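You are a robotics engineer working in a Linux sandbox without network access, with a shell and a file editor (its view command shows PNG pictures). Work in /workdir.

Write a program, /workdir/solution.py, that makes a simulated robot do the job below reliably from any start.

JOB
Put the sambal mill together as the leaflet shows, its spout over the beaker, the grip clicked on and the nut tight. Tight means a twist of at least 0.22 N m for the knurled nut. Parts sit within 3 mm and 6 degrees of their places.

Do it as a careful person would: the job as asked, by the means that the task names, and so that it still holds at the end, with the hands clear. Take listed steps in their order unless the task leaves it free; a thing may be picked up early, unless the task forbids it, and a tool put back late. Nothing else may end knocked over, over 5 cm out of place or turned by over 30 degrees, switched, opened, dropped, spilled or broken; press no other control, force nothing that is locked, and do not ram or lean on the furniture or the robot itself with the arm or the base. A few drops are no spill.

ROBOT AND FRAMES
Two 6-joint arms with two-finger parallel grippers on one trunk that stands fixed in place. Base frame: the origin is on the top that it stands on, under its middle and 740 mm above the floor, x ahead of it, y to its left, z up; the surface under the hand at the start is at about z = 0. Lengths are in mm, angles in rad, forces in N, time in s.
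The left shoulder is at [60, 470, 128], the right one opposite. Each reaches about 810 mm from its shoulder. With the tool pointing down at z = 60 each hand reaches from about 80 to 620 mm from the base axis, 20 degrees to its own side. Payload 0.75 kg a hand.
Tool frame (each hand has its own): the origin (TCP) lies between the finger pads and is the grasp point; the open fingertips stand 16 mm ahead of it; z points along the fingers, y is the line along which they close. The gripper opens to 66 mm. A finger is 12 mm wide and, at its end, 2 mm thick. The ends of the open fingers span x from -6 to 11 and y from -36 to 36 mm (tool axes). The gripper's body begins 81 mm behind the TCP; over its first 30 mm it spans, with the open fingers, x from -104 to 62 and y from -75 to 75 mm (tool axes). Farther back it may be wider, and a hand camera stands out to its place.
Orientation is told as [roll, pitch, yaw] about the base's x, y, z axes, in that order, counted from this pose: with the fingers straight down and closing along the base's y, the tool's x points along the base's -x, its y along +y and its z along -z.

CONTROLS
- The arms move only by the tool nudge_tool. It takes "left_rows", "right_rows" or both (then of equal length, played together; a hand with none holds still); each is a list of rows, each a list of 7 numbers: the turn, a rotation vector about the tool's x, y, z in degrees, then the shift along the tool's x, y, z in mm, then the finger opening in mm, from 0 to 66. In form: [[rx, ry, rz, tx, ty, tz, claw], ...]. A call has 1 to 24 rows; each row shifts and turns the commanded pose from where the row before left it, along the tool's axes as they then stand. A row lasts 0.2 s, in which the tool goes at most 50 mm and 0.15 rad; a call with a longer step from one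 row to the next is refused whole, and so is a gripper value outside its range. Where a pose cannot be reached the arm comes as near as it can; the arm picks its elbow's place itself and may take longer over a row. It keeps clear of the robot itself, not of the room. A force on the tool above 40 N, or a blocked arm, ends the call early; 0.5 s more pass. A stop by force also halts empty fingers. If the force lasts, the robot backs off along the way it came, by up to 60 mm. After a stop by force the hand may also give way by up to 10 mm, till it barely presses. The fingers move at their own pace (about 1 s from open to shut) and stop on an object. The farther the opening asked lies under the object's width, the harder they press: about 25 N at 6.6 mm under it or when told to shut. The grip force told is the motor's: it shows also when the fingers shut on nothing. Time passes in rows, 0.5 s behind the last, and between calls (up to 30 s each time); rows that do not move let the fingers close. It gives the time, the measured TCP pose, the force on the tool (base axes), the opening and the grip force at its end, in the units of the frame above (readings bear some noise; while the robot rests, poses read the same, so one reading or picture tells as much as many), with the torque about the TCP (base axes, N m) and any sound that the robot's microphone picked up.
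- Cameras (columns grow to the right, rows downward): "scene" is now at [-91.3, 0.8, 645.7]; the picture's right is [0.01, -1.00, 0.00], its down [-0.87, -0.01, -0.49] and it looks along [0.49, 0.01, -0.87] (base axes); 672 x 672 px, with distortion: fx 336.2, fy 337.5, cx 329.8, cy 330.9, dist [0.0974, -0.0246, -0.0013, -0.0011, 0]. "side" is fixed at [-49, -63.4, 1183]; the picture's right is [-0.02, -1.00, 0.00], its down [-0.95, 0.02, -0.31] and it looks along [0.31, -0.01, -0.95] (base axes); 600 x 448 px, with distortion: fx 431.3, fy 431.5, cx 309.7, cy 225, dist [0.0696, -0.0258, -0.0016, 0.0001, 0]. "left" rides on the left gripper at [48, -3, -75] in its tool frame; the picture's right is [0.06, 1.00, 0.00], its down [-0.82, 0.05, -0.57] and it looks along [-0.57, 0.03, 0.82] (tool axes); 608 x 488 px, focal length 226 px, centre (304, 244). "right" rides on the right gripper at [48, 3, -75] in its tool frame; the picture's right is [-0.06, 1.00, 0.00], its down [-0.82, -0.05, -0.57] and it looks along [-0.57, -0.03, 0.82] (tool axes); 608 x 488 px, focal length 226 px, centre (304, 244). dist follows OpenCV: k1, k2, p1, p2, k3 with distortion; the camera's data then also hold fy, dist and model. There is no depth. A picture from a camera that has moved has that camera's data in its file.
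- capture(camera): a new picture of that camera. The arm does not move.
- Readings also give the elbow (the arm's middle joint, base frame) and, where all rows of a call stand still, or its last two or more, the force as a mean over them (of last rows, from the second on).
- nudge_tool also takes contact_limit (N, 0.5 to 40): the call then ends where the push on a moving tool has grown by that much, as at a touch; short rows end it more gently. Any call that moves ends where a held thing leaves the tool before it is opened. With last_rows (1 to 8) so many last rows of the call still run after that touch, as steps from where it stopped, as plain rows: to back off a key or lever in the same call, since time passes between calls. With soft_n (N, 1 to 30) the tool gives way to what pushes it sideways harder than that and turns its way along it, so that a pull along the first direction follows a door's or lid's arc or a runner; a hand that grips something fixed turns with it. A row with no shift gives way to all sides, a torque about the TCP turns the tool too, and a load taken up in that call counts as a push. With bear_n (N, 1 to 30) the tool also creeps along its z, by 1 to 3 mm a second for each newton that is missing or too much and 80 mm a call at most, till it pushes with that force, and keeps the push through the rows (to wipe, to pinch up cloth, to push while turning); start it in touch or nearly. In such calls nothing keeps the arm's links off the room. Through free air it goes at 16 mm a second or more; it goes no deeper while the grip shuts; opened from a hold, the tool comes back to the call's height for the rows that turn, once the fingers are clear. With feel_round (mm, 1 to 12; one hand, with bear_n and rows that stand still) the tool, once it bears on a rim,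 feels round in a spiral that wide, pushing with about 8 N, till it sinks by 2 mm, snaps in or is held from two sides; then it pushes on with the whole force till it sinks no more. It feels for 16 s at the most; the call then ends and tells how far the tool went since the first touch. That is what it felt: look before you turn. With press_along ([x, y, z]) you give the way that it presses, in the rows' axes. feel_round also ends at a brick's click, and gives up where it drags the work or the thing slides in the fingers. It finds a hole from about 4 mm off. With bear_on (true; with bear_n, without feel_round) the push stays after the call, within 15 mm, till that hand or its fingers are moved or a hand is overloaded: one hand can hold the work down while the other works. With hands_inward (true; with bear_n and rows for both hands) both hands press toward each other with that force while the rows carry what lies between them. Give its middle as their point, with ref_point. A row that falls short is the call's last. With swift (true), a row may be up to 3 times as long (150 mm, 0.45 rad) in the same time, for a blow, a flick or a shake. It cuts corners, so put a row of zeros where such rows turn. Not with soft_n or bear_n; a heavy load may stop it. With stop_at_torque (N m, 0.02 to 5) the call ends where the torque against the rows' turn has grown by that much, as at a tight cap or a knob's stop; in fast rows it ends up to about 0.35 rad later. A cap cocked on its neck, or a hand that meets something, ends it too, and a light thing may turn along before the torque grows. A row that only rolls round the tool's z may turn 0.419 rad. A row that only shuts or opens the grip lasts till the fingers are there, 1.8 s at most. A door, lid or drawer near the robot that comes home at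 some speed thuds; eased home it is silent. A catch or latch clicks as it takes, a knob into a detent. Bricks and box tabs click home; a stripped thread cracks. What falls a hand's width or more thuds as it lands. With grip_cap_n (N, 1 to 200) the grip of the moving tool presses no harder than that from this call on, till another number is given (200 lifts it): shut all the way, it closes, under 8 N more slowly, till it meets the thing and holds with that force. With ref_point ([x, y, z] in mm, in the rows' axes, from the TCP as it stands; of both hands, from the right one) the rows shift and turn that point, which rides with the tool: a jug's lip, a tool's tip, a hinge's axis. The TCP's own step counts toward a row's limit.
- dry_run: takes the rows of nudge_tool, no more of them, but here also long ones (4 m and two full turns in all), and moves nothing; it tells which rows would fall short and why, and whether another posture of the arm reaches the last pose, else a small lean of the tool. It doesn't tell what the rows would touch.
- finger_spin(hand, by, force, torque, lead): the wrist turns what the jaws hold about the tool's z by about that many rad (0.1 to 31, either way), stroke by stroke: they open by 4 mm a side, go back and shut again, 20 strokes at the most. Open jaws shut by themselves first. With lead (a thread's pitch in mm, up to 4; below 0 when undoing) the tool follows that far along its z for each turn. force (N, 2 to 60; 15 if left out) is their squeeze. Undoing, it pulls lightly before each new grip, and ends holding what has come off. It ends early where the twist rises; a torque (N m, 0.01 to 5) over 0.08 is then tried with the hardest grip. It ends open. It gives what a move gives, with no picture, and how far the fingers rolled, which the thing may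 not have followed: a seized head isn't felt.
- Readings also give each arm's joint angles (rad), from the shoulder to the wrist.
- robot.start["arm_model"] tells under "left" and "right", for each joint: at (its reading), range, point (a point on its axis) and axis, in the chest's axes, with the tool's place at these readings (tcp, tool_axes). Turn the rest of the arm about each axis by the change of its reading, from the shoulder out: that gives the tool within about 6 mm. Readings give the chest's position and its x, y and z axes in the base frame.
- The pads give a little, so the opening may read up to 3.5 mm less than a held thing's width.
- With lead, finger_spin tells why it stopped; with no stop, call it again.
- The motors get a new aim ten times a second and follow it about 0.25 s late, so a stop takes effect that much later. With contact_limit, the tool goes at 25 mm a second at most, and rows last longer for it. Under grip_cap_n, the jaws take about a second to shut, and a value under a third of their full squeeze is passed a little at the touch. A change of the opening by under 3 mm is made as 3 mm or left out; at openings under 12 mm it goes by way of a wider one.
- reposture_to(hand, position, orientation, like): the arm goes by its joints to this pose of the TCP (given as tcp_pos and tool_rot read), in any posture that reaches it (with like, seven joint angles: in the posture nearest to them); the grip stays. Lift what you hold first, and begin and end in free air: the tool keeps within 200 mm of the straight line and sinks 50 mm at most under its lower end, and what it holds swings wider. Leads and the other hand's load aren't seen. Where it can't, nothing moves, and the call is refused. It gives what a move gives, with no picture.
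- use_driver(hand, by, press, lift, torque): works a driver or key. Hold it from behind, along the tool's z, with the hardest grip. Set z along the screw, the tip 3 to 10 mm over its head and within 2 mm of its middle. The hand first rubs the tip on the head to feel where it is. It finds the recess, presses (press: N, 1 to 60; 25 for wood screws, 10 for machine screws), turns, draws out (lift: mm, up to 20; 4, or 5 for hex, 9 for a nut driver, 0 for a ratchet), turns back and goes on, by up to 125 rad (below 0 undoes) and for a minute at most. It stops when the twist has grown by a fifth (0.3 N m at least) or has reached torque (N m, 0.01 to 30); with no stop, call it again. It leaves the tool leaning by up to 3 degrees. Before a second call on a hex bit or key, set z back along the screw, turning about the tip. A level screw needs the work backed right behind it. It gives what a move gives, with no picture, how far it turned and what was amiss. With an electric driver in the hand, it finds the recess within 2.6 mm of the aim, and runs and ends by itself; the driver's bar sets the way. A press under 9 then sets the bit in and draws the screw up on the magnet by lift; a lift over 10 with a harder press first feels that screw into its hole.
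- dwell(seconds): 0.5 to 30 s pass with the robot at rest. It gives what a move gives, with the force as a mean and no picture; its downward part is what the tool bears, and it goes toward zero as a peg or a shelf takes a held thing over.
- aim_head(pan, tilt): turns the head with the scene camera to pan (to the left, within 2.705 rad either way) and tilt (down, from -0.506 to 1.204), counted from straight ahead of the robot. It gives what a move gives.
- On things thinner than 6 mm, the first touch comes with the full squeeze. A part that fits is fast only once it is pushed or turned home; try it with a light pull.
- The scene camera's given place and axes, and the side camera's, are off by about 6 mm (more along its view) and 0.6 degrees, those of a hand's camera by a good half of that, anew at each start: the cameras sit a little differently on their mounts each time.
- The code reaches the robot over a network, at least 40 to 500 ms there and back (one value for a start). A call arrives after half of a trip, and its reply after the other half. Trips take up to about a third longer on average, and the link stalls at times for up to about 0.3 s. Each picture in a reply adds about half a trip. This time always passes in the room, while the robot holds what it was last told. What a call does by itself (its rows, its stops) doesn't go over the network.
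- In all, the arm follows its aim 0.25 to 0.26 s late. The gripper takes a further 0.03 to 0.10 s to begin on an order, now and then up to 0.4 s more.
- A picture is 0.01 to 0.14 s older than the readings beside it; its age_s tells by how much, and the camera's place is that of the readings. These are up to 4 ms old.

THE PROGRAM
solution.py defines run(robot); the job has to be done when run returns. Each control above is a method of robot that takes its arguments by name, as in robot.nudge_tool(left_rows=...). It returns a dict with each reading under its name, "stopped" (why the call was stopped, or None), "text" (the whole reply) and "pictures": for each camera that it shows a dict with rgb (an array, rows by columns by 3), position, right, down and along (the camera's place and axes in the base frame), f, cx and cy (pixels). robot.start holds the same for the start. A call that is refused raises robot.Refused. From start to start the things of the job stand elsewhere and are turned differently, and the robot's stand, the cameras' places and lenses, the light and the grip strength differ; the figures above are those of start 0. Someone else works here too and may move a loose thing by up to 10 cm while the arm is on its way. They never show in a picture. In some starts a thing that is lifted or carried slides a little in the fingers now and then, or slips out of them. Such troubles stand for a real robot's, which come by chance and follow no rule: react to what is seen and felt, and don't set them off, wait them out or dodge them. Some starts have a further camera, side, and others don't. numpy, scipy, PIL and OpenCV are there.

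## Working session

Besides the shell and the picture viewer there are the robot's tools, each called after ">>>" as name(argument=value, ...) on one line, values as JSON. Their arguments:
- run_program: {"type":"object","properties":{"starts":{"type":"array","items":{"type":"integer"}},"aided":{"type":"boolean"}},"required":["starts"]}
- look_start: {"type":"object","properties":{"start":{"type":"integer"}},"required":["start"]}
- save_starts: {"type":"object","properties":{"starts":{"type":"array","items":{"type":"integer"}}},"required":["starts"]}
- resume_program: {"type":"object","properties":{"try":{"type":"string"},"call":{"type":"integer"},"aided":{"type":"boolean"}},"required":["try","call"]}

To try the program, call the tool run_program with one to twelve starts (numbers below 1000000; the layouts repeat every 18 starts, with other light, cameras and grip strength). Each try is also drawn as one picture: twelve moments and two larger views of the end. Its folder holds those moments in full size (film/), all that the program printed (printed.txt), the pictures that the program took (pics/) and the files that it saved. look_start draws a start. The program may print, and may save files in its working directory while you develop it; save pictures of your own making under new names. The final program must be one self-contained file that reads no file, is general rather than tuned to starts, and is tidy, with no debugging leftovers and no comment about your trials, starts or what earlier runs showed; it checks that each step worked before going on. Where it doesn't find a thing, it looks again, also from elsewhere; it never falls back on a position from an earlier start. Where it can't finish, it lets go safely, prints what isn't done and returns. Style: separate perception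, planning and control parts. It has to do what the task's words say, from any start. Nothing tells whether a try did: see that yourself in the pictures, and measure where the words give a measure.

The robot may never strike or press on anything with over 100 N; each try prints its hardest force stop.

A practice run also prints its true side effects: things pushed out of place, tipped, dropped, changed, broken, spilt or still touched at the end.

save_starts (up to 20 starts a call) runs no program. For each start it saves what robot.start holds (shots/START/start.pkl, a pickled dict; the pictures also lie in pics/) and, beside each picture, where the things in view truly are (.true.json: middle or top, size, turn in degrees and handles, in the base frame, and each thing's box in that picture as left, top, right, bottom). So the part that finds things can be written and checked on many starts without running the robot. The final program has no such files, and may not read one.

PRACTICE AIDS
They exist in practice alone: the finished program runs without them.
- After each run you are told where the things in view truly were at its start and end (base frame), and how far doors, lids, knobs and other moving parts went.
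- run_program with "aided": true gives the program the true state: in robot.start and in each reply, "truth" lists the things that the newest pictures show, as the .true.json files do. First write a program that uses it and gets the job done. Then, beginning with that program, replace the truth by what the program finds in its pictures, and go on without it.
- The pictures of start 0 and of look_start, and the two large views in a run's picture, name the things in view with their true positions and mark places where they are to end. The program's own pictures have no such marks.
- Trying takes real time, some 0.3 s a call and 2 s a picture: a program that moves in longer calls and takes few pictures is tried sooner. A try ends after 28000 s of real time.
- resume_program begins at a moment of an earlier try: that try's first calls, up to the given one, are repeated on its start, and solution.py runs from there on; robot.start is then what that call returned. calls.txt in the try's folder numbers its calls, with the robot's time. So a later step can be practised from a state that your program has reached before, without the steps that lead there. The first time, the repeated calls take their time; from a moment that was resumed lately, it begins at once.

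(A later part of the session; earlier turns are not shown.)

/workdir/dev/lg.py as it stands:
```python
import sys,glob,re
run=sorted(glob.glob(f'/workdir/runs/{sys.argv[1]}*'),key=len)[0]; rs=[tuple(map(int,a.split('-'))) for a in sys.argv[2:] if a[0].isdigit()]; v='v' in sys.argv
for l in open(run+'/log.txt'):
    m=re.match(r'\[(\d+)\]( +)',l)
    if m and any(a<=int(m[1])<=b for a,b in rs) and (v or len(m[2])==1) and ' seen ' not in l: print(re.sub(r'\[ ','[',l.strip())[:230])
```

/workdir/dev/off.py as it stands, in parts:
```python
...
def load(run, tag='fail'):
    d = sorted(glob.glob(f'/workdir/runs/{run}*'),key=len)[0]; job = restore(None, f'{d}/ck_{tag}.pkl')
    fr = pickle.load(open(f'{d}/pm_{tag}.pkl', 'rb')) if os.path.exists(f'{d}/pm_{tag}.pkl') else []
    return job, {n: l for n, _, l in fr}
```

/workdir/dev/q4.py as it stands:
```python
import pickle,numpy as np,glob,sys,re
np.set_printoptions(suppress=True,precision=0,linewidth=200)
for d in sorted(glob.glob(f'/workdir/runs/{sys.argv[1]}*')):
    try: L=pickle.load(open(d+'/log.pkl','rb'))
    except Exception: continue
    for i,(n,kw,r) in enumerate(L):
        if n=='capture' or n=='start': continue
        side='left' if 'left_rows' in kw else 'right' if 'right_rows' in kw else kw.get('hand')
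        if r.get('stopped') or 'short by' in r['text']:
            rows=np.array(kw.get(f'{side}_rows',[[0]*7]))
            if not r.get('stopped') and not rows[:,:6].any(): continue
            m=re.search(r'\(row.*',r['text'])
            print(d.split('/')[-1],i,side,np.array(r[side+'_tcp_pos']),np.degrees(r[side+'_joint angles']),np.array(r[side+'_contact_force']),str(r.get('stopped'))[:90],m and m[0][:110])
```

>>> run_program(starts=[5,17,37,39,40,42,28,29,31,34,38,41], aided=true)

```text
start 5: the program ran to its end; ended at 1333 s after 876 calls; force stops 0; side effects: none; picture: runs/044_start5/film.png
truly, at the start (base frame, mm): steel beaker middle [320.0, 423.0, 23.0], turned -179.0 degrees; spouted catch pan middle [402.0, 174.0, 14.0], turned -126.0 degrees; grooved bed stone middle [180.0, 363.0, 11.0], turned 73.0 degrees; brass spacer middle [82.0, 115.0, 5.0], turned 81.0 degrees; runner stone middle [166.0, -150.0, 40.0], turned 83.0 degrees; mill hopper middle [289.0, -212.0, 23.0], turned 156.0 degrees; crank arm middle [58.0, -284.0, 18.0], turned -153.0 degrees; pressure spring middle [48.0, 65.0, 9.0], turned -97.0 degrees; knurled nut middle [406.0, -202.0, 8.0], turned -60.0 degrees; wooden crank grip middle [171.0, -277.0, 14.0], turned 44.0 degrees; tomato middle [536.0, 335.0, 25.0], turned -10.0 degrees; leaflet middle [572.0, -252.0, 133.0], turned -89.0 degrees
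truly, at the end (base frame, mm): steel beaker middle [199.0, 31.0, 33.0], turned 76.0 degrees; spouted catch pan middle [279.0, 31.0, 84.0], turned -92.0 degrees; grooved bed stone middle [291.0, 30.0, 85.0], turned -1.0 degrees; brass spacer middle [291.0, 30.0, 92.0], turned 106.0 degrees; runner stone middle [291.0, 30.0, 137.0], turned 157.0 degrees; mill hopper middle [290.0, 30.0, 135.0], turned 138.0 degrees; crank arm middle [286.0, 69.0, 181.0], turned 97.0 degrees; pressure spring middle [290.0, 29.0, 190.0], turned -56.0 degrees; knurled nut middle [291.0, 30.0, 206.0], turned -53.0 degrees; wooden crank grip middle [281.0, 114.0, 199.0], turned -153.0 degrees; tomato middle [541.0, 450.0, 24.0], turned -90.0 degrees; tomato middle [536.0, 335.0, 25.0], turned -10.0 degrees; enamel plate middle [561.0, 390.0, 8.0], turned -90.0 degrees; tomato middle [586.0, 390.0, 25.0], turned -50.0 degrees; leaflet middle [572.0, -252.0, 133.0], turned -89.0 degrees
[130] TROUBLE the stone is not where it was
[799] TWIST [0.29 0.24 0.33 0.32 0.36 0.39]
find@24 beaker@64 pan@123 stone@191 spacer@247 runner@308 hopper@365 crank@428 spring@479 nut@522 tighten@799 grip@852 click@873

start 17: the program ran to its end; ended at 1485 s after 986 calls; force stops 0; side effects: none; picture: runs/044_start17/film.png
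truly, at the start (base frame, mm): steel beaker middle [250.0, 200.0, 23.0], turned 152.0 degrees; spouted catch pan middle [399.0, 185.0, 14.0], turned 81.0 degrees; grooved bed stone middle [115.0, 243.0, 11.0], turned -127.0 degrees; brass spacer middle [330.0, 336.0, 5.0], turned -161.0 degrees; runner stone middle [142.0, -167.0, 40.0], turned 40.0 degrees; mill hopper middle [538.0, 20.0, 23.0], turned 23.0 degrees; crank arm middle [150.0, -341.0, 18.0], turned 119.0 degrees; pressure spring middle [277.0, 88.0, 9.0], turned 61.0 degrees; knurled nut middle [367.0, -174.0, 8.0], turned 61.0 degrees; wooden crank grip middle [450.0, -233.0, 14.0], turned 69.0 degrees; leaflet middle [616.0, -287.0, 133.0], turned -97.0 degrees
truly, at the end (base frame, mm): steel beaker middle [300.0, -19.0, 33.0], turned 105.0 degrees; spouted catch pan middle [379.0, -19.0, 84.0], turned -91.0 degrees; grooved bed stone middle [391.0, -19.0, 85.0], turned -180.0 degrees; brass spacer middle [391.0, -20.0, 92.0], turned -126.0 degrees; runner stone middle [391.0, -20.0, 137.0], turned -68.0 degrees; mill hopper middle [392.0, -20.0, 135.0], turned 21.0 degrees; crank arm middle [377.0, 17.0, 181.0], turned 111.0 degrees; pressure spring middle [391.0, -21.0, 190.0], turned 84.0 degrees; knurled nut middle [391.0, -20.0, 206.0], turned 52.0 degrees; wooden crank grip middle [360.0, 59.0, 199.0], turned -146.0 degrees; leaflet middle [616.0, -287.0, 133.0], turned -97.0 degrees
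[321] TROUBLE the runner has slipped out of the fingers
[329] TROUBLE the runner is not where it was
[902] TWIST [0.35 0.4 0.18 0.29 0.27 0.25 0.34 0.26 0.26 0.3 0.35]
find@25 beaker@65 pan@124 stone@187 spacer@245 runner@335 hopper@391 crank@489 spring@539 nut@584 tighten@902 grip@960 click@983

start 37: the program ran to its end; ended at 1442 s after 896 calls; force stops 0; side effects: none; picture: runs/044_start37/film.png
truly, at the start (base frame, mm): steel beaker middle [305.0, 412.0, 23.0], turned 167.0 degrees; spouted catch pan middle [415.0, 110.0, 14.0], turned 44.0 degrees; grooved bed stone middle [108.0, 255.0, 11.0], turned -142.0 degrees; brass spacer middle [255.0, 196.0, 5.0], turned -107.0 degrees; runner stone middle [240.0, -268.0, 40.0], turned -62.0 degrees; mill hopper middle [374.0, -276.0, 23.0], turned -96.0 degrees; crank arm middle [258.0, -380.0, 18.0], turned -122.0 degrees; pressure spring middle [276.0, -141.0, 9.0], turned -43.0 degrees; knurled nut middle [423.0, -21.0, 8.0], turned 50.0 degrees; wooden crank grip middle [350.0, -142.0, 14.0], turned -76.0 degrees; leaflet middle [577.0, -265.0, 133.0], turned -90.0 degrees; tomato middle [536.0, 285.0, 25.0], turned -10.0 degrees
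truly, at the end (base frame, mm): steel beaker middle [199.0, -21.0, 33.0], turned 48.0 degrees; spouted catch pan middle [279.0, -20.0, 84.0], turned -89.0 degrees; grooved bed stone middle [291.0, -19.0, 85.0], turned 90.0 degrees; brass spacer middle [291.0, -20.0, 92.0], turned -165.0 degrees; runner stone middle [291.0, -19.0, 137.0], turned -1.0 degrees; mill hopper middle [291.0, -19.0, 135.0], turned -40.0 degrees; crank arm middle [330.0, -21.0, 181.0], turned -2.0 degrees; pressure spring middle [290.0, -19.0, 190.0], turned -65.0 degrees; knurled nut middle [291.0, -20.0, 206.0], turned -8.0 degrees; wooden crank grip middle [376.0, -22.0, 199.0], turned -66.0 degrees; tomato middle [541.0, 400.0, 24.0], turned -90.0 degrees; tomato middle [536.0, 285.0, 25.0], turned -10.0 degrees; leaflet middle [577.0, -265.0, 133.0], turned -90.0 degrees; enamel plate middle [561.0, 340.0, 8.0], turned -90.0 degrees; tomato middle [586.0, 340.0, 25.0], turned -50.0 degrees
[426] TROUBLE the spring is not where it was
[785] TWIST [0.6 0.42 0.4 0.48 0.44]
find@26 beaker@66 pan@127 stone@188 spacer@243 runner@302 hopper@358 crank@418 spring@478 nut@522 tighten@785 grip@873 click@893

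start 39: the program ran to its end; ended at 1597 s after 1031 calls; force stops 0; side effects: none; picture: runs/044_start39/film.png
truly, at the start (base frame, mm): steel beaker middle [301.0, 360.0, 23.0], turned 48.0 degrees; spouted catch pan middle [536.0, 218.0, 14.0], turned 89.0 degrees; grooved bed stone middle [213.0, 186.0, 11.0], turned -82.0 degrees; brass spacer middle [392.0, 317.0, 5.0], turned 153.0 degrees; runner stone middle [479.0, 80.0, 40.0], turned -8.0 degrees; mill hopper middle [454.0, -117.0, 23.0], turned 7.0 degrees; crank arm middle [262.0, -317.0, 18.0], turned 17.0 degrees; pressure spring middle [186.0, 304.0, 9.0], turned -41.0 degrees; knurled nut middle [234.0, -209.0, 8.0], turned 40.0 degrees; wooden crank grip middle [163.0, 39.0, 14.0], turned 76.0 degrees
truly, at the end (base frame, mm): steel beaker middle [299.0, 81.0, 33.0], turned -13.0 degrees; spouted catch pan middle [378.0, 81.0, 84.0], turned -91.0 degrees; grooved bed stone middle [391.0, 80.0, 85.0], turned -90.0 degrees; brass spacer middle [391.0, 80.0, 92.0], turned 110.0 degrees; runner stone middle [391.0, 80.0, 137.0], turned 10.0 degrees; mill hopper middle [391.0, 79.0, 135.0], turned -28.0 degrees; crank arm middle [377.0, 43.0, 181.0], turned -111.0 degrees; pressure spring middle [392.0, 80.0, 190.0], turned 44.0 degrees; knurled nut middle [391.0, 80.0, 206.0], turned 0.0 degrees; wooden crank grip middle [361.0, 1.0, 199.0], turned -74.0 degrees
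[315] TROUBLE the hopper is not where it was
[484] TROUBLE the crank does not go on
[953] TWIST [0.29 0.36 0.34 0.29 0.29 0.18 0.33 0.4 ]
find@25 beaker@66 pan@131 stone@190 spacer@244 runner@308 hopper@374 crank@569 spring@618 nut@665 tighten@953 grip@1006 click@1028

start 40: the program ran to its end; ended at 127 s after 53 calls; force stops 0; side effects: none; picture: runs/044_start40/film.png
truly, at the start (base frame, mm): steel beaker middle [75.0, 138.0, 23.0], turned -2.0 degrees; spouted catch pan middle [326.0, 154.0, 14.0], turned -92.0 degrees; grooved bed stone middle [36.0, 225.0, 11.0], turned -76.0 degrees; brass spacer middle [37.0, 301.0, 5.0], turned -81.0 degrees; runner stone middle [247.0, -7.0, 40.0], turned 119.0 degrees; mill hopper middle [220.0, -123.0, 23.0], turned 177.0 degrees; crank arm middle [104.0, -107.0, 18.0], turned -120.0 degrees; pressure spring middle [146.0, 237.0, 9.0], turned -82.0 degrees; knurled nut middle [205.0, -408.0, 8.0], turned -39.0 degrees; wooden crank grip middle [-100.0, -205.0, 14.0], turned 77.0 degrees; leaflet middle [411.0, -148.0, 133.0], turned -91.0 degrees; tomato middle [386.0, 335.0, 25.0], turned -10.0 degrees; tomato middle [436.0, 390.0, 25.0], turned -50.0 degrees; enamel plate middle [411.0, 390.0, 8.0], turned -90.0 degrees
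truly, at the end (base frame, mm): steel beaker middle [75.0, 138.0, 23.0], turned -2.0 degrees; spouted catch pan middle [326.0, 154.0, 14.0], turned -92.0 degrees; grooved bed stone middle [36.0, 225.0, 11.0], turned -76.0 degrees; brass spacer middle [37.0, 301.0, 5.0], turned -81.0 degrees; runner stone middle [247.0, -7.0, 40.0], turned 119.0 degrees; mill hopper middle [220.0, -123.0, 23.0], turned 177.0 degrees; crank arm middle [104.0, -107.0, 18.0], turned -120.0 degrees; pressure spring middle [146.0, 237.0, 9.0], turned -82.0 degrees; knurled nut middle [205.0, -408.0, 8.0], turned -39.0 degrees; wooden crank grip middle [-100.0, -205.0, 14.0], turned 77.0 degrees; tomato middle [391.0, 450.0, 24.0], turned -90.0 degrees; tomato middle [436.0, 390.0, 25.0], turned -50.0 degrees; tomato middle [386.0, 335.0, 25.0], turned -10.0 degrees; enamel plate middle [411.0, 390.0, 8.0], turned -90.0 degrees; leaflet middle [411.0, -148.0, 133.0], turned -91.0 degrees; leaflet middle [425.0, -805.0, 133.0], turned -90.0 degrees
[26] TROUBLE the beaker's place is taken up by the robot's own body
[29] TROUBLE the beaker's place is taken up by the robot's own body
[32] TROUBLE the beaker's place is taken up by the robot's own body
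[35] TROUBLE the beaker's place is taken up by the robot's own body
[38] TROUBLE the beaker's place is taken up by the robot's own body
[41] TROUBLE the beaker's place is taken up by the robot's own body
[44] TROUBLE the beaker's place is taken up by the robot's own body
[47] TROUBLE the beaker's place is taken up by the robot's own body
[50] TROUBLE the beaker's place is taken up by the robot's own body
[53] TROUBLE the beaker's place is taken up by the robot's own body
[53] persist:2224 Trouble(Trouble("the beaker's place is taken up by the robot's own body"))
find@24

start 42: the program ran to its end; ended at 1500 s after 876 calls; force stops 0; side effects: none; picture: runs/044_start42/film.png
truly, at the start (base frame, mm): steel beaker middle [144.0, 241.0, 23.0], turned -92.0 degrees; spouted catch pan middle [426.0, 147.0, 14.0], turned 47.0 degrees; grooved bed stone middle [277.0, 263.0, 11.0], turned 93.0 degrees; brass spacer middle [375.0, 301.0, 5.0], turned 9.0 degrees; runner stone middle [216.0, -354.0, 40.0], turned -74.0 degrees; mill hopper middle [356.0, -158.0, 23.0], turned 172.0 degrees; crank arm middle [124.0, -158.0, 18.0], turned 149.0 degrees; pressure spring middle [489.0, 324.0, 9.0], turned 15.0 degrees; knurled nut middle [230.0, -233.0, 8.0], turned -58.0 degrees; wooden crank grip middle [460.0, -259.0, 14.0], turned 33.0 degrees; tomato middle [591.0, 450.0, 24.0], turned -90.0 degrees; tomato middle [586.0, 335.0, 25.0], turned -10.0 degrees; leaflet middle [611.0, -268.0, 133.0], turned -89.0 degrees
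truly, at the end (base frame, mm): steel beaker middle [250.0, 29.0, 33.0], turned -123.0 degrees; spouted catch pan middle [328.0, 31.0, 84.0], turned -91.0 degrees; grooved bed stone middle [341.0, 30.0, 85.0], turned 91.0 degrees; runner stone middle [341.0, 30.0, 137.0], turned -127.0 degrees; mill hopper middle [342.0, 30.0, 135.0], turned 149.0 degrees; crank arm middle [326.0, 67.0, 181.0], turned 112.0 degrees; pressure spring middle [341.0, 29.0, 190.0], turned -33.0 degrees; knurled nut middle [341.0, 30.0, 206.0], turned -52.0 degrees; wooden crank grip middle [310.0, 109.0, 199.0], turned -151.0 degrees; tomato middle [591.0, 450.0, 24.0], turned -90.0 degrees; tomato middle [586.0, 335.0, 25.0], turned -10.0 degrees; leaflet middle [611.0, -268.0, 133.0], turned -89.0 degrees
[796] TWIST [0.4 0.34 0.24 0.46 0.39 0.39]
find@24 beaker@65 pan@125 stone@185 spacer@237 runner@294 hopper@347 crank@409 spring@463 nut@510 tighten@796 grip@851 click@873

start 28: the program ran to its end; ended at 1574 s after 1017 calls; force stops 0; side effects: none; picture: runs/044_start28/film.png
truly, at the start (base frame, mm): steel beaker middle [342.0, 240.0, 23.0], turned -105.0 degrees; spouted catch pan middle [247.0, 416.0, 14.0], turned -126.0 degrees; grooved bed stone middle [394.0, 417.0, 11.0], turned -162.0 degrees; brass spacer middle [432.0, 207.0, 5.0], turned 32.0 degrees; runner stone middle [394.0, -318.0, 40.0], turned 102.0 degrees; mill hopper middle [543.0, 132.0, 23.0], turned 37.0 degrees; crank arm middle [167.0, -44.0, 18.0], turned -36.0 degrees; pressure spring middle [265.0, 190.0, 9.0], turned -19.0 degrees; knurled nut middle [298.0, -232.0, 8.0], turned -104.0 degrees; wooden crank grip middle [429.0, -95.0, 14.0], turned 55.0 degrees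; leaflet middle [597.0, -227.0, 133.0], turned -99.0 degrees
truly, at the end (base frame, mm): steel beaker middle [298.0, 81.0, 33.0], turned -138.0 degrees; spouted catch pan middle [378.0, 81.0, 84.0], turned -91.0 degrees; grooved bed stone middle [391.0, 80.0, 85.0], turned 90.0 degrees; brass spacer middle [391.0, 80.0, 92.0], turned 61.0 degrees; runner stone middle [391.0, 80.0, 137.0], turned 123.0 degrees; mill hopper middle [391.0, 80.0, 135.0], turned 24.0 degrees; crank arm middle [409.0, 115.0, 181.0], turned 62.0 degrees; pressure spring middle [390.0, 80.0, 190.0], turned -14.0 degrees; knurled nut middle [391.0, 80.0, 206.0], turned -82.0 degrees; wooden crank grip middle [431.0, 155.0, 199.0], turned 81.0 degrees
[895] TWIST [0.32 0.29 0.32 0.29 0.29 0.26 0.28 0.3 0.28 0.3 ]
find@26 beaker@65 pan@162 stone@220 spacer@279 runner@376 hopper@435 crank@498 spring@551 nut@595 tighten@895 grip@993 click@1014

start 29: the program ran to its end; ended at 1308 s after 908 calls; force stops 0; side effects: none; picture: runs/044_start29/film.png
truly, at the start (base frame, mm): steel beaker middle [351.0, 320.0, 23.0], turned 72.0 degrees; spouted catch pan middle [341.0, 161.0, 14.0], turned 180.0 degrees; grooved bed stone middle [183.0, 244.0, 11.0], turned 26.0 degrees; brass spacer middle [447.0, 262.0, 5.0], turned 19.0 degrees; runner stone middle [387.0, -183.0, 40.0], turned -20.0 degrees; mill hopper middle [481.0, 1.0, 23.0], turned -85.0 degrees; crank arm middle [313.0, -416.0, 18.0], turned 38.0 degrees; pressure spring middle [457.0, 93.0, 9.0], turned 62.0 degrees; knurled nut middle [171.0, -184.0, 8.0], turned 92.0 degrees; wooden crank grip middle [277.0, -141.0, 14.0], turned -22.0 degrees; tomato middle [641.0, 400.0, 24.0], turned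 -90.0 degrees; tomato middle [636.0, 285.0, 25.0], turned -10.0 degrees; enamel plate middle [661.0, 340.0, 8.0], turned -90.0 degrees; tomato middle [686.0, 340.0, 25.0], turned -50.0 degrees
truly, at the end (base frame, mm): steel beaker middle [300.0, -20.0, 33.0], turned -2.0 degrees; spouted catch pan middle [378.0, -20.0, 84.0], turned -89.0 degrees; grooved bed stone middle [391.0, -20.0, 85.0], turned 90.0 degrees; brass spacer middle [391.0, -20.0, 92.0], turned 18.0 degrees; runner stone middle [391.0, -20.0, 137.0], turned -34.0 degrees; mill hopper middle [391.0, -21.0, 135.0], turned -90.0 degrees; crank arm middle [356.0, -37.0, 181.0], turned -155.0 degrees; pressure spring middle [392.0, -20.0, 190.0], turned 58.0 degrees; knurled nut middle [391.0, -20.0, 206.0], turned 79.0 degrees; wooden crank grip middle [315.0, -56.0, 199.0], turned -73.0 degrees
[830] TWIST [0.3 0.27 0.27 0.27 0.42 0.46 0.36 0.43]
find@22 beaker@62 pan@125 stone@186 spacer@245 runner@308 hopper@363 crank@424 spring@477 nut@522 tighten@830 grip@885 click@905

start 31: the program ran to its end; ended at 1505 s after 911 calls; force stops 0; side effects: none; picture: runs/044_start31/film.png
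truly, at the start (base frame, mm): steel beaker middle [264.0, 370.0, 23.0], turned 49.0 degrees; spouted catch pan middle [376.0, 152.0, 14.0], turned -26.0 degrees; grooved bed stone middle [198.0, 222.0, 11.0], turned 103.0 degrees; brass spacer middle [505.0, 228.0, 5.0], turned 74.0 degrees; runner stone middle [388.0, -400.0, 40.0], turned 112.0 degrees; mill hopper middle [434.0, -188.0, 23.0], turned 8.0 degrees; crank arm middle [201.0, -177.0, 18.0], turned -173.0 degrees; pressure spring middle [85.0, 24.0, 9.0], turned 46.0 degrees; knurled nut middle [420.0, -302.0, 8.0], turned 118.0 degrees; wooden crank grip middle [294.0, -390.0, 14.0], turned 91.0 degrees; leaflet middle [625.0, -270.0, 133.0], turned -90.0 degrees; tomato middle [591.0, 400.0, 24.0], turned -90.0 degrees
truly, at the end (base frame, mm): steel beaker middle [249.0, -21.0, 33.0], turned -41.0 degrees; spouted catch pan middle [328.0, -20.0, 84.0], turned -88.0 degrees; grooved bed stone middle [341.0, -20.0, 85.0], turned -178.0 degrees; brass spacer middle [341.0, -20.0, 92.0], turned 31.0 degrees; runner stone middle [341.0, -20.0, 137.0], turned -154.0 degrees; mill hopper middle [341.0, -19.0, 135.0], turned 5.0 degrees; crank arm middle [306.0, -37.0, 181.0], turned -155.0 degrees; pressure spring middle [342.0, -20.0, 190.0], turned -59.0 degrees; knurled nut middle [341.0, -20.0, 206.0], turned 62.0 degrees; wooden crank grip middle [264.0, -56.0, 199.0], turned -160.0 degrees; tomato middle [591.0, 400.0, 24.0], turned -90.0 degrees
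[194] TROUBLE the spacer is not where it was
[836] TWIST [0.27 0.3 0.29 0.29 0.27 0.32 0.28 0.29 0.27 0.24 0.29 0.29]
find@24 beaker@66 pan@125 stone@186 spacer@254 runner@312 hopper@366 crank@426 spring@479 nut@522 tighten@836 grip@888 click@908

start 34: the program ran to its end; ended at 1439 s after 853 calls; force stops 0; side effects: none; picture: runs/044_start34/film.png
truly, at the start (base frame, mm): steel beaker middle [313.0, 346.0, 23.0], turned 110.0 degrees; spouted catch pan middle [331.0, 191.0, 14.0], turned -3.0 degrees; grooved bed stone middle [193.0, 171.0, 11.0], turned -168.0 degrees; brass spacer middle [134.0, 317.0, 5.0], turned 114.0 degrees; runner stone middle [338.0, -15.0, 40.0], turned 70.0 degrees; mill hopper middle [123.0, -148.0, 23.0], turned -22.0 degrees; crank arm middle [104.0, -285.0, 18.0], turned 131.0 degrees; pressure spring middle [8.0, 255.0, 9.0], turned 173.0 degrees; knurled nut middle [216.0, -291.0, 8.0], turned -64.0 degrees; wooden crank grip middle [358.0, -191.0, 14.0], turned 6.0 degrees; leaflet middle [513.0, -188.0, 133.0], turned -86.0 degrees; tomato middle [486.0, 335.0, 25.0], turned -10.0 degrees
truly, at the end (base frame, mm): steel beaker middle [150.0, 30.0, 33.0], turned 4.0 degrees; spouted catch pan middle [229.0, 30.0, 84.0], turned -90.0 degrees; grooved bed stone middle [240.0, 31.0, 85.0], turned -180.0 degrees; brass spacer middle [241.0, 30.0, 92.0], turned -92.0 degrees; runner stone middle [241.0, 30.0, 137.0], turned 29.0 degrees; mill hopper middle [242.0, 30.0, 135.0], turned 15.0 degrees; crank arm middle [206.0, 11.0, 181.0], turned -152.0 degrees; pressure spring middle [242.0, 30.0, 190.0], turned 149.0 degrees; knurled nut middle [241.0, 30.0, 206.0], turned 175.0 degrees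; wooden crank grip middle [166.0, -10.0, 199.0], turned -68.0 degrees; tomato middle [491.0, 450.0, 24.0], turned -90.0 degrees; tomato middle [486.0, 335.0, 25.0], turned -10.0 degrees; tomato middle [536.0, 390.0, 25.0], turned -50.0 degrees; enamel plate middle [511.0, 390.0, 8.0], turned -90.0 degrees; leaflet middle [513.0, -188.0, 133.0], turned -86.0 degrees
[780] TWIST [0.44 0.46 0.39 0.41 0.41]
find@26 beaker@65 pan@124 stone@182 spacer@238 runner@296 hopper@352 crank@416 spring@468 nut@512 tighten@780 grip@832 click@850

start 38: the program ran to its end; ended at 1763 s after 1031 calls; force stops 0; side effects: none; picture: runs/044_start38/film.png
truly, at the start (base frame, mm): steel beaker middle [267.0, 117.0, 23.0], turned 132.0 degrees; spouted catch pan middle [324.0, 273.0, 14.0], turned -83.0 degrees; grooved bed stone middle [402.0, -26.0, 11.0], turned 4.0 degrees; brass spacer middle [446.0, 51.0, 5.0], turned -89.0 degrees; runner stone middle [279.0, -333.0, 40.0], turned 122.0 degrees; mill hopper middle [360.0, -187.0, 23.0], turned -64.0 degrees; crank arm middle [63.0, -309.0, 18.0], turned 33.0 degrees; pressure spring middle [76.0, 253.0, 9.0], turned 52.0 degrees; knurled nut middle [64.0, -83.0, 8.0], turned -87.0 degrees; wooden crank grip middle [187.0, -304.0, 14.0], turned 156.0 degrees; leaflet middle [564.0, -247.0, 133.0], turned -88.0 degrees; tomato middle [541.0, 400.0, 24.0], turned -90.0 degrees; tomato middle [536.0, 285.0, 25.0], turned -10.0 degrees; enamel plate middle [561.0, 340.0, 8.0], turned -90.0 degrees; tomato middle [586.0, 340.0, 25.0], turned -50.0 degrees
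truly, at the end (base frame, mm): steel beaker middle [199.0, -21.0, 33.0], turned 101.0 degrees; spouted catch pan middle [278.0, -19.0, 84.0], turned -90.0 degrees; grooved bed stone middle [291.0, -20.0, 85.0], turned 1.0 degrees; brass spacer middle [291.0, -20.0, 92.0], turned -92.0 degrees; runner stone middle [291.0, -19.0, 137.0], turned -166.0 degrees; mill hopper middle [291.0, -19.0, 135.0], turned -24.0 degrees; crank arm middle [329.0, -11.0, 181.0], turned 13.0 degrees; pressure spring middle [290.0, -19.0, 190.0], turned 152.0 degrees; knurled nut middle [291.0, -20.0, 206.0], turned 157.0 degrees; wooden crank grip middle [374.0, -1.0, 199.0], turned -32.0 degrees; tomato middle [541.0, 400.0, 24.0], turned -90.0 degrees; leaflet middle [564.0, -247.0, 133.0], turned -88.0 degrees; tomato middle [536.0, 285.0, 25.0], turned -10.0 degrees; enamel plate middle [561.0, 340.0, 8.0], turned -90.0 degrees
[319] TROUBLE the hopper is not where it was
[859] TWIST [0.3 0.2 0.26 0.3 0.28 0.26 0.39 0.34 0.43]
find@26 beaker@67 pan@129 stone@189 spacer@247 runner@310 hopper@378 crank@478 spring@530 nut@571 tighten@859 grip@1006 click@1028

start 41: the program ran to its end; ended at 1417 s after 862 calls; force stops 0; side effects: none; picture: runs/044_start41/film.png
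truly, at the start (base frame, mm): steel beaker middle [320.0, 423.0, 23.0], turned -179.0 degrees; spouted catch pan middle [402.0, 174.0, 14.0], turned -126.0 degrees; grooved bed stone middle [180.0, 363.0, 11.0], turned 73.0 degrees; brass spacer middle [82.0, 115.0, 5.0], turned 81.0 degrees; runner stone middle [166.0, -150.0, 40.0], turned 83.0 degrees; mill hopper middle [289.0, -212.0, 23.0], turned 156.0 degrees; crank arm middle [58.0, -284.0, 18.0], turned -153.0 degrees; pressure spring middle [48.0, 65.0, 9.0], turned -97.0 degrees; knurled nut middle [406.0, -202.0, 8.0], turned -60.0 degrees; wooden crank grip middle [172.0, -277.0, 14.0], turned 44.0 degrees; tomato middle [536.0, 335.0, 25.0], turned -10.0 degrees; leaflet middle [572.0, -252.0, 133.0], turned -89.0 degrees
truly, at the end (base frame, mm): steel beaker middle [199.0, 31.0, 33.0], turned 74.0 degrees; spouted catch pan middle [278.0, 31.0, 84.0], turned -93.0 degrees; grooved bed stone middle [291.0, 30.0, 85.0], turned 179.0 degrees; brass spacer middle [291.0, 30.0, 92.0], turned 72.0 degrees; runner stone middle [291.0, 30.0, 137.0], turned 179.0 degrees; mill hopper middle [292.0, 30.0, 135.0], turned 134.0 degrees; crank arm middle [271.0, -3.0, 181.0], turned -122.0 degrees; pressure spring middle [292.0, 31.0, 190.0], turned -72.0 degrees; knurled nut middle [291.0, 30.0, 206.0], turned -42.0 degrees; wooden crank grip middle [247.0, -42.0, 199.0], turned -166.0 degrees; tomato middle [541.0, 450.0, 24.0], turned -90.0 degrees; tomato middle [536.0, 335.0, 25.0], turned -10.0 degrees; enamel plate middle [561.0, 390.0, 8.0], turned -90.0 degrees; tomato middle [586.0, 390.0, 25.0], turned -50.0 degrees; leaflet middle [572.0, -252.0, 133.0], turned -89.0 degrees
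[786] TWIST [0.44 0.43 0.45 0.47 0.44]
find@24 beaker@65 pan@125 stone@184 spacer@240 runner@303 hopper@357 crank@421 spring@471 nut@518 tighten@786 grip@839 click@859
```

```bash
cd /workdir/dev; cat q7.py; python q7.py 044 | cut -c1-260 | tail -30; python q4.py 044 | cut -c1-220 | tail -20; python - <<'E'
import pickle
L=pickle.load(open('/workdir/runs/044_start42/log.pkl','rb'))
last=None
for i,(n,kw,r) in enumerate(L):
    for t in r.get('truth') or []:
        if 'spacer' in t['name']: last=(i,t['centre'])
print(last)
E
ls /workdir/runs/044_start42 | head -30; tail -5 /workdir/runs/044_start42/printed.txt | cut -c1-400
```

```text
import pickle,glob,sys,re
import numpy as np
for run in sorted(glob.glob('/workdir/runs/%s*'%sys.argv[1])):
    try: L=pickle.load(open(run+'/log.pkl','rb')); txt=open(run+'/log.txt').read()
    except Exception: continue
    P=[(int(c),float(t),float(s)) for c,t,s in re.findall(r'\[(\d+)\]   piece (\S+) (\S+)',txt)]
    if len(P)<30: continue
    off=int(re.match(r'\[(\d+)',txt)[1]) if len(sys.argv)>2 else 0
    off=int(sys.argv[2]) if len(sys.argv)>2 else 0
    yaw={};tot=0;prev=None
    for i in range(P[0][0]-2,min(P[-1][0]+3,len(L)+off)):
        t=[x for x in (L[i-off][2].get('truth') or []) if 'nut' in x['name']]
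        if t:
            if prev is not None: tot+=-((t[0]['yaw']-prev+180)%360-180)
            prev=t[0]['yaw']
        yaw[i]=tot
    end=tot; side='left' if 'left_rows' in L[P[0][0]-off][1] else 'right'
    print(run[14:],'total',end,'grip',L[P[-1][0]-off][2][side+'_grip_force'],'pieces',len(P))
    s='';last=None
    for c,t,st in P:
        if yaw[c]>end-75: s+=(' |' if last and c>last+1 else '')+f' {yaw[c]-end:.0f}:{t:.2f}'+(f'({st:.0f})' if st>4.4 else ''); last=c
    print('  ',s)
044_start17 total 2221.0 grip 23.4 pieces 182
    -68:0.02 -53:0.05 -38:0.06 -24:0.13 -11:0.35 | -10:0.17 -10:0.23 -6:0.40(7) | -5:0.15 -5:0.17 -5:0.18 -5:0.18 -5:0.18 | -4:0.23 -4:0.21 -4:0.29(6) | -4:0.23 -4:0.20 -4:0.24 -3:0.11 -3:0.27 | -3:0.21 -3:0.21 -3:0.22 -3:0.25 | -3:0.26 -2:0.21 -2:0.34(6) | -2
044_start28 total 2212.0 grip 29.0 pieces 173
    -60:0.04 -45:0.06 -31:0.03 -17:0.20 -8:0.18 -4:0.32 -4:0.20(8) | -4:0.29 -4:0.25(5) | -3:0.26 -3:0.32 -3:0.20(7) | -3:0.22 -2:0.29 -2:0.13(8) | -2:0.22 -2:0.29(5) | -2:0.22 -2:0.26(5) | -1:0.23 -1:0.28(4) -1:0.07(8) | -1:0.22 -1:0.30 -1:0.30(7) | 0:0.16 0:
044_start29 total 2219.0 grip 27.1 pieces 178
    -73:0.03 -58:0.05 | -43:0.01 -28:0.12 -14:0.27 -8:0.23 -5:0.30 -5:0.27 | -5:0.21 -5:0.27 -4:0.25 -4:0.23 | -4:0.22 -4:0.27 -4:0.23 -3:0.24 | -3:0.26 -3:0.23 -3:0.27 -3:0.27 | -3:0.28 -2:0.33 -2:0.26 -2:0.42 | -2:0.27 -2:0.46 -1:0.44 -1:0.30 | -1:0.33 -1:0.
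044_start31 total 2214.0 grip 25.1 pieces 176
    -74:0.06 -58:0.03 | -43:0.04 -29:0.10 -15:0.20 -6:0.22 -5:0.27 -5:0.21 | -5:0.24 -5:0.30 -4:0.24 -4:0.25 | -4:0.27 -3:0.29 -3:0.27 -3:0.27 | -3:0.29 -2:0.25(8) | -2:0.27 -2:0.22(8) | -2:0.32 -2:0.24(8) | -2:0.28 -1:0.18(6) | -1:0.29 -1:0.19(7) | -1:0.27 -1
044_start34 total 2219.0 grip 33.2 pieces 164
    -66:0.02 -51:0.05 -36:0.18 -22:0.23 -8:0.44 -6:0.34 | -5:0.46 -5:0.26 -4:0.41 -3:0.35(7) | -3:0.29 -2:0.27 -2:0.39 -2:0.37(7) | -2:0.34 -1:0.30 -1:0.41(5) | -1:0.31 -1:0.27 -1:0.41 0:0.36
044_start37 total 2220.0 grip 32.8 pieces 158
    -60:0.02 -45:0.08 -30:0.08 -16:0.27 -6:0.36 -4:0.60(5) | -3:0.42 -3:0.40 -2:0.31(7) | -2:0.39 -2:0.40(5) | -2:0.31 -1:0.44 -1:0.48(6) | -1:0.36 0:0.44(5)
044_start38 total 2216.0 grip 33.1 pieces 170
    -69:0.04 | -54:0.00 -39:0.08 -25:0.11 -12:0.24 -7:0.30 -6:0.21 -6:0.29 | -5:0.20 -5:0.20(5) | -4:0.26 -4:0.25(7) | -4:0.30 -3:0.20(7) | -3:0.28 -3:0.20(7) | -3:0.26 -3:0.23(6) | -2:0.26 -2:0.27 -2:0.28 -2:0.39(6) | -1:0.24 -1:0.34(5) | -1:0.26 -1:0.28 0:0.
044_start39 total 2201.0 grip 33.0 pieces 170
    -68:0.03 -53:0.06 -38:0.06 -23:0.12 -11:0.29 -7:0.21 -5:0.29 -5:0.17 -4:0.22 | -4:0.17 -4:0.23 -3:0.36(6) | -3:0.17 -3:0.30 -2:0.34(5) | -2:0.22 -2:0.29 -2:0.28(5) | -2:0.29 -1:0.27 -1:0.25(5) | -1:0.18 -1:0.14(8) | -1:0.33 -1:0.24 0:0.27(5) | 0:0.27 0:0.2
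044_start41 total 2203.0 grip 32.9 pieces 164
    -74:0.03 -59:0.04 | -43:0.11 -29:0.15 -14:0.35 -7:0.35 -6:0.44(5) | -5:0.42 -5:0.39 -4:0.40 -4:0.43(6) | -4:0.39 -3:0.41 -3:0.41 -3:0.45(6) | -2:0.47 -2:0.41 -2:0.39(4) -1:0.43(6) | -1:0.43 -1:0.43 0:0.32 0:0.44
044_start42 total 2220.0 grip 28.7 pieces 161
    -67:0.01 -52:0.02 | -37:0.10 -22:0.19 -10:0.40 -8:0.33 -3:0.31(5) | -3:0.30 -3:0.34 -3:0.34(5) | -2:0.24 -2:0.23(7) | -2:0.30 -2:0.31 -2:0.46(5) | -1:0.32 -1:0.39(7) | -1:0.30 -1:0.39(8)
044_start5 total 2218.0 grip 32.9 pieces 169
    -72:0.06 | -57:0.04 -42:0.06 -27:0.14 -12:0.29 -6:0.28 -6:0.29 -5:0.28 | -5:0.15 -5:0.18 -4:0.24(7) | -4:0.23 -4:0.29 -3:0.26 -3:0.33 | -3:0.28 -3:0.28 -2:0.32 -2:0.29 | -2:0.28 -2:0.28 -2:0.36 -1:0.30 | -1:0.28 -1:0.26 -1:0.39 -1:0.29
044_start17 321 right [388. -49. 166.] [ 43.  18.   0.  85.  34.  53. 120.] [2. 4. 3.] stopped in row 5 (right hand): the held thing left the tool; the commanded pose is now the None
044_start39 425 right [389.  64. 212.] [  58.   28.    0.   63.   -1.   47. -175.] [10. 18. 12.] None (row 12: joint 6 at its end (1 is at the shoulder); short by 3.0 mm and 0.052 rad)
044_start39 452 right [389.  64. 212.] [  58.   28.    0.   64.    1.   46. -175.] [ 6. 13.  8.] None (row 13: joint 6 at its end (1 is at the shoulder); short by 5.0 mm and 0.017 rad)
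044_start39 453 right [389.  64. 212.] [  58.   28.    0.   64.    1.   46. -175.] [ 5. 12.  7.] None (row 1: joint 6 at its end (1 is at the shoulder); short by 3.0 mm and 0.07 rad)
044_start39 480 right [391.  64. 211.] [  58.   25.    0.   71.    3.   36. -175.] [ 6. 12.  8.] None (row 12: joint 6 at its end (1 is at the shoulder); short by 5.0 mm and 0.07 rad)
(349, [341.0, 31.0, 92.0])
calls.txt
ck_beaker.pkl
ck_click.pkl
ck_crank.pkl
ck_find.pkl
ck_grip.pkl
ck_hopper.pkl
ck_nut.pkl
ck_pan.pkl
ck_runner.pkl
ck_spacer.pkl
ck_spring.pkl
ck_stone.pkl
ck_tighten.pkl
film
film.png
fits
log.pkl
log.txt
pics
printed.txt
solution.py
[796] TWIST [0.4 0.34 0.24 0.46 0.39 0.39]
find@24 beaker@65 pan@125 stone@185 spacer@237 runner@294 hopper@347 crank@409 spring@463 nut@510 tighten@796 grip@851 click@873
```

```bash
cd /workdir/dev; cat tp.py off.py ed.py tools.py | cut -c1-220; cat sh.py | cut -c1-200
```

```text
from tools import *
import re
def cases(pat='043*'):
    out=[]
    for run in sorted(glob.glob('/workdir/runs/'+pat)):
        for c,name,pic,t in re.findall(r'\[(\d+)\] TIPPIC (\w+) (\S+) (.*)',open(run+'/log.txt').read()):
            d=pickle.load(open(f'{run}/fits/{int(c):04d}_0_{name}.pkl','rb')); out.append((run,name,d,eval(t)))
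    return out
def viewof(d):
    v=loadv(d['pic']); v.pose=d['cam']; v.blocked=np.unpackbits(d['blocked']).reshape(v.blocked.shape)>0; return v
if __name__=='__main__':
    ims=[];seen=set()
    for run,name,d,t in cases():
        if (run,name) in seen or name=='spacer' and t['tilt']>170: continue
        seen.add((run,name)); v=viewof(d); c=v.project(np.array(t['centre'])).astype(int); r={'hopper':90,'crank':90,'beaker':70,'runner':70}.get(name,36)
        im=Image.fromarray(v.rgb).crop((*(c-r),*(c+r))).resize((200,200),Image.BICUBIC); ImageDraw.Draw(im).text((2,2),f"{run[-6:]} {name} {t['tilt']}",fill=(255,0,255)); ims.append(im)
    tile(ims,'/workdir/v/a.png',6); print(len(ims))
"""offline: job, frames = load('031')"""
exec(open('/workdir/dev/tools.py').read())
exec(open('/workdir/dev/dbg.py').read())
def say(*a, level=1): print(*a) if level < 2 else None
def show(*a, **k): pass
def load(run, tag='fail'):
    d = sorted(glob.glob(f'/workdir/runs/{run}*'),key=len)[0]; job = restore(None, f'{d}/ck_{tag}.pkl')
    fr = pickle.load(open(f'{d}/pm_{tag}.pkl', 'rb')) if os.path.exists(f'{d}/pm_{tag}.pkl') else []
    return job, {n: l for n, _, l in fr}
import os
def _p(p): return '/workdir/dev/'+p if os.path.exists('/workdir/dev/'+p) else f'/workdir/dev/src/{p}.py'
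def sub(p,*pairs):
    p=_p(p); s=open(p).read()
    for a,b in zip(pairs[::2],pairs[1::2]):
        assert a in s,(p,a); s=s.replace(a,b)
    open(p,'w').write(s)
def between(p,a,b,new):
    p=_p(p); s=open(p).read(); i=s.index(a); j=s.index(b,i) if b else len(s); open(p,'w').write(s[:i]+new+s[j:])
import json, glob, pickle, sys, os, time
import numpy as np, cv2
from PIL import Image, ImageDraw
np.set_printoptions(suppress=True, precision=2, linewidth=170)
for _f in sorted(glob.glob('/workdir/dev/src/*.py')):
    exec(compile(open(_f).read(), _f, 'exec'))
def loadv(path):
    d = json.load(open(path.replace('.png', '.json'))); d['rgb'] = np.array(Image.open(path).convert('RGB'))
    return View(d)
def overlay(view, items, scale=3, box=None, pad=12, others=(), gamma=0.7, size=None, text=None):
    pix = []
    for k, (shape, pose) in enumerate(items):
        t = Trace(view, shape, pose, [o for j, o in enumerate(items) if j != k] + list(others))
        pix.append(t.place(pose)[1])
    if box is None:
        allp = np.vstack(pix)
        if len(allp) == 0: allp = np.array([[0, 0], view.size])
        lo = np.maximum(allp.min(0)-pad, 0).astype(int); hi = np.minimum(allp.max(0)+pad, view.size).astype(int)
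        box = (*lo, *hi)
    if size: scale = size/max(box[2]-box[0], box[3]-box[1])
    im = Image.fromarray((255*(view.rgb/255.)**gamma).astype(np.uint8)).crop(box)
    im = im.resize((int(im.width*scale), int(im.height*scale)), Image.BICUBIC)
    d = ImageDraw.Draw(im)
    for k, P in enumerate(pix):
        for u, v in (P+0.5-box[:2])*scale:
            d.rectangle((u-0.5, v-0.5, u+0.5, v+0.5), fill=[(255, 0, 0), (0, 80, 255), (255, 0, 255), (255, 255, 0)][k % 4])
    if text: d.text((2, 2), text, fill=(255, 0, 255))
    return im
def tile(ims, out, cols=4):
    w = max(i.width for i in ims); h = max(i.height for i in ims)
    W = Image.new('RGB', (w*min(cols, len(ims)), h*((len(ims)+cols-1)//cols)))
    for i, im in enumerate(ims): W.paste(im, ((i % cols)*w, (i//cols)*h))
    W.save(out)
def search(view, shape, pose, doubt, n=150, keep=6, others=(), seed=0):
    rng = np.random.default_rng(seed); tr = Trace(view, shape, pose, others)
    c = [stepped(pose, rng.normal(size=6)*doubt*0.8) for _ in range(n*10)]
    s = [tr.score(p, 1.4) for p in c]
    fits = [fit_shape(view, shape, c[i], doubt, others, prior=pose) for i in np.argsort(s)[::-1][:keep]]
    return max(fits, key=lambda f: f.score)
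def report(shape, obs, spread=1.3):
    """joint LSQ of per-edge offsets (fixed poses)"""
    acc = {}
    for view, pose, others in obs:
        t = Trace(view, shape, pose, others); off, w, ch = t.match(pose, spread); pull = ch[:, :3] @ pose[:3, :3]
        for l in np.unique(t.labels):
            m = t.labels == l; nm = shape.names[l]
            if nm[0] == 'line':
                tg = t.tangents[m][0]; a = unit(np.cross(tg, UP)) if abs(tg[2]) < .9 else np.array([1., 0, 0]); b = UP if abs(tg[2]) < .9 else np.array([0, 1., 0])
                J = np.c_[pull[m] @ a, pull[m] @ b]
            else:
                rad = t.points[m].copy(); rad[:, :2] -= nm[-1]; rad[:, 2] = 0
                J = np.c_[(pull[m]*unit(rad)).sum(1), pull[m][:, 2]]
            acc.setdefault(l, []).append((J, off[m], w[m], t.lengths[m]))
    for l, v in sorted(acc.items()):
        J, o, w, L = (np.concatenate([x[i] for x in v]) for i in range(4))
        d = np.linalg.solve(J.T @ (J*w[:, None]) + np.eye(2)*2, J.T @ (w*o))
        if L.sum() > 25: print(str([np.round(x, 1).tolist() if not isinstance(x, str) else x for x in shape.names[l]]).replace(' ', ''), 'd', d, 'q %.2f L %d' % (w.sum()/L.sum(), L.sum()))
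exec(open('/workdir/dev/truth.py').read())
from tools import *
def draw(f,size=330,pad=25,full=False,bare=False,tip=0):
    d=pickle.load(open(f,'rb')); pic=d['pic']; v=loadv(pic); v.pose=d['cam']; v.blocked=np.unpackbits(d['blocked']).reshape(v.blocked.shape)>0
    it=[(SHAPES[d['name']],d['pose'])] if d['name']!='mill' else [(SHAPES[n],d['pose']@p) for n,p in d['fitted'].items()]; box=(60,0,548,488) if full else None
    if tip and d['name']=='mill': c=v.project(carry(d['pose'],UP*SPINDLE_TOP)).astype(int); box=(*(c-tip),*(c+tip))
    if bare:
        p=v.project(carry(d['pose'],it[0][0].cloud)); box=box or (*np.maximum(p.min(0)-pad,0).astype(int),*np.minimum(p.max(0)+pad,v.size).astype(int)); it=[]
    return overlay(v,it,others=[(SHAPES[n],p) for n,p in d['others']],size=size,pad=pad,box=box,text=os.path.basename(f)[:-4])
if __name__=='__main__':
    run=sorted(glob.glob(f'/workdir/runs/{sys.argv[1]}*'),key=len)[0]; a=sys.argv[2:]; o={k:eval(v) for k,v in (x.split('=') for x in a if '=' in x)}; a=[x for x in a if '=' not in x]; cols=o.pop('col
    fs=sorted(glob.glob(run+'/fits/*.pkl')); sel=[]
    for x in a:
        if '-' in x: lo,hi=map(int,x.split('-')); sel+=[f for f in fs if lo<=int(os.path.basename(f)[:4])<=hi]
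        else: n,_,k=x.partition('_'); sel+=[f for f in fs if os.path.basename(f).startswith(f'{int(n):04d}_{k}')]
    if 'only' in o: k=o.pop('only'); sel=[f for f in sel if k in f]
    tile([draw(f,**o) for f in sel],'/workdir/v/a.png',cols)
```

```bash
cd /workdir/dev; python lg.py 044_start39 374-460 | cut -c1-200 | head -70
```

```text
[374] mill 0.75 824.81 tip [1.18 -0.7 -0.17] [-0.21 0.11 -0.09]
[374] fitted hopper [0.89 0.89 0.87] 866.56 [0.33 0.02 -0.22 0.32 -0.36 0.02] [0.26 0.24 0.31 0.44 0.34 5. ]
[374] PLACED hopper 0.89 [0.33 0.01 -0.22 0.31 -0.37 -0. ]
[374] CHECKPOINT hopper 374
[377] mill 0.77 1533.65 tip [-0.36 -0.86 0.39] [0.2 -0.19 -0.1 ]
[377] turn runner 0.65 376.44 2.71
[379] plan crank right 4.19 True [21. 13.19 127.27 20.8 73.78 21.88] [61.71 33.11 58.36 -10.51 51.78 -162.78] (34, 52, 1.3)
[381] part crank 0.90 726.83 [1.83 -1.5 -0.31 0. -0. 0.48] [0.13 0.12 0.39]
[384] part crank 0.76 1102.31 [0.22 0.54 -0.11 0. 0. 0.04] [0.06 0.07 0.26]
[391] at [-0.11 -0.24 -0.33] [-0.24 0.47 -0.09]
[392] width 32.90 33.00
[395] held crank 0.78 862.86 [-0.28 -0.19 0.23 -0.59 -0.13 0.06]
[401] held crank 0.77 880.02 [0.01 0.18 -0.36 -1.19 0.65 -0.04]
[401] mill 0.70 631.23 tip [0.86 -1.2 -0.17] [-0.2 0.2 -0.51]
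[403] held crank 0.77 883.65 [0.19 0.5 -0.94 -0.27 -0.36 -0.01]
[403] mill 0.71 594.71 tip [-0.55 0.16 0.21] [-0.22 -0.21 -0.15]
[403] over [19.03 34.44 0.05 -0.25 0.17 -0.32]
[412] aimed [-0.01 -0.63 -1.19 -0.13 0.21 -1.06]
[419] left 0.28 [6.8 11.6 7.3]
[420] left 0.05 [2.3 5.1 4. ]
[421] left -0.61 [5.8 11. 7.9]
[422] left 29.03 [3.3 6. 12.7]
[423] left 28.77 [2.1 6.5 10.4]
[424] left 28.26 [-0.4 1.4 8.3]
[425] TEXT None |
[426] held crank 0.55 880.98 [-0.54 -1.24 -2.03 -3.82 0.52 -0.22]
[427] SEAT crank 30.54 [-1.17 -0.47 30.52 -0.19 -1.79 8.59]
[432] held crank 0.55 951.96 [0.49 0.51 0.61 0.41 -0.74 -1.48]
[432] mill 0.73 727.44 tip [0.84 -0.46 -0.43] [-0.45 0.09 -0.3 ]
[434] held crank 0.52 952.79 [0.03 -0.09 0.19 -0.58 0.09 -0.08]
[434] mill 0.66 585.80 tip [-0.2 -0.11 -0.06] [0.05 0.06 -0.17]
[434] over [37.79 16.54 -2.98 0.81 0.01 0.29]
[443] aimed [0.45 -0.16 0.11 1.47 -0.34 -0.52]
[449] left -2.32 [5.3 9.7 6.5]
[450] left 27.44 [2.7 5.8 9.8]
[451] left 27.22 [3. 6.8 6.8]
[452] TEXT None |
[452] left 27.18 [5.8 12.9 7.9]
[453] TEXT None |
[454] held crank 0.56 913.57 [-0.63 -1.03 0.68 -4.35 1.47 1.09]
[455] SEAT crank 32.29 [-2.15 -1.35 32.54 -3.04 0.3 7.65]
[460] held crank 0.55 940.08 [-0.01 -0.3 0.32 -0.57 -0.13 -0.34]
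[460] mill 0.77 681.68 tip [0.47 -0.41 -0.06] [-0.31 0.01 -0.31]
```

```bash
cd /workdir/dev; python - <<'E'
import pickle
L=pickle.load(open('/workdir/runs/044_start39/log.pkl','rb'))
for i in [395,401,403,412,415,417,419,420,421,422,424,426,432,434,443,446,449,450,454,460]:
    n,kw,r=L[i]
    t=[x for x in r.get('truth') or [] if 'crank arm' in x['name']]
    print(i,n,[(x['centre'],x['yaw'],x['tilt']) for x in t], r.get('right_tcp_pos'), r.get('right_contact_force'))
E
python sh.py 044_start39 401-403 426 432 size=330 cols=3
```

```text
395 capture [([257.0, -319.0, 87.0], 17.0, 2)] None None
401 capture [([332.0, 59.0, 259.0], -103.0, 1)] None None
403 capture [([363.0, 6.0, 259.0], -103.0, 3)] None None
412 nudge_tool [([382.0, 39.0, 220.0], -102.0, 3)] [388.7, 65.5, 218.9] [8.9, 15.8, 3.2]
415 nudge_tool [([382.0, 39.0, 215.0], -102.0, 5)] [389.0, 65.5, 214.8] [8.7, 15.8, 4.7]
417 nudge_tool [([382.0, 40.0, 212.0], -101.0, 9)] [389.8, 65.9, 214.0] [7.8, 14.7, 6.9]
419 nudge_tool [([383.0, 40.0, 210.0], -101.0, 12)] [390.1, 66.4, 213.3] [6.8, 11.6, 7.3]
420 nudge_tool [([381.0, 39.0, 203.0], -100.0, 23)] [388.2, 64.9, 213.1] [2.3, 5.1, 4.0]
421 nudge_tool [([381.0, 40.0, 198.0], -99.0, 31)] [388.3, 65.1, 212.5] [5.8, 11.0, 7.9]
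422 nudge_tool [([381.0, 41.0, 196.0], -98.0, 34)] [388.8, 65.2, 212.0] [3.3, 6.0, 12.7]
424 nudge_tool [([380.0, 43.0, 192.0], -101.0, 39)] [388.6, 65.0, 211.2] [-0.4, 1.4, 8.3]
426 capture [([384.0, 42.0, 192.0], -95.0, 39)] None None
432 capture [([358.0, 4.0, 236.0], -105.0, 36)] None None
434 capture [([343.0, 27.0, 244.0], -105.0, 35)] None None
443 nudge_tool [([380.0, 42.0, 201.0], -104.0, 35)] [389.3, 65.3, 218.2] [8.6, 16.0, 3.2]
446 nudge_tool [([380.0, 42.0, 195.0], -104.0, 35)] [389.3, 64.9, 211.9] [8.4, 15.1, 4.6]
449 nudge_tool [([380.0, 42.0, 194.0], -103.0, 36)] [389.2, 64.6, 211.6] [5.3, 9.7, 6.5]
450 nudge_tool [([380.0, 42.0, 193.0], -103.0, 38)] [389.3, 64.2, 211.5] [2.7, 5.8, 9.8]
454 capture [([383.0, 42.0, 193.0], -97.0, 38)] None None
460 capture [([357.0, 2.0, 236.0], -104.0, 41)] None None
```

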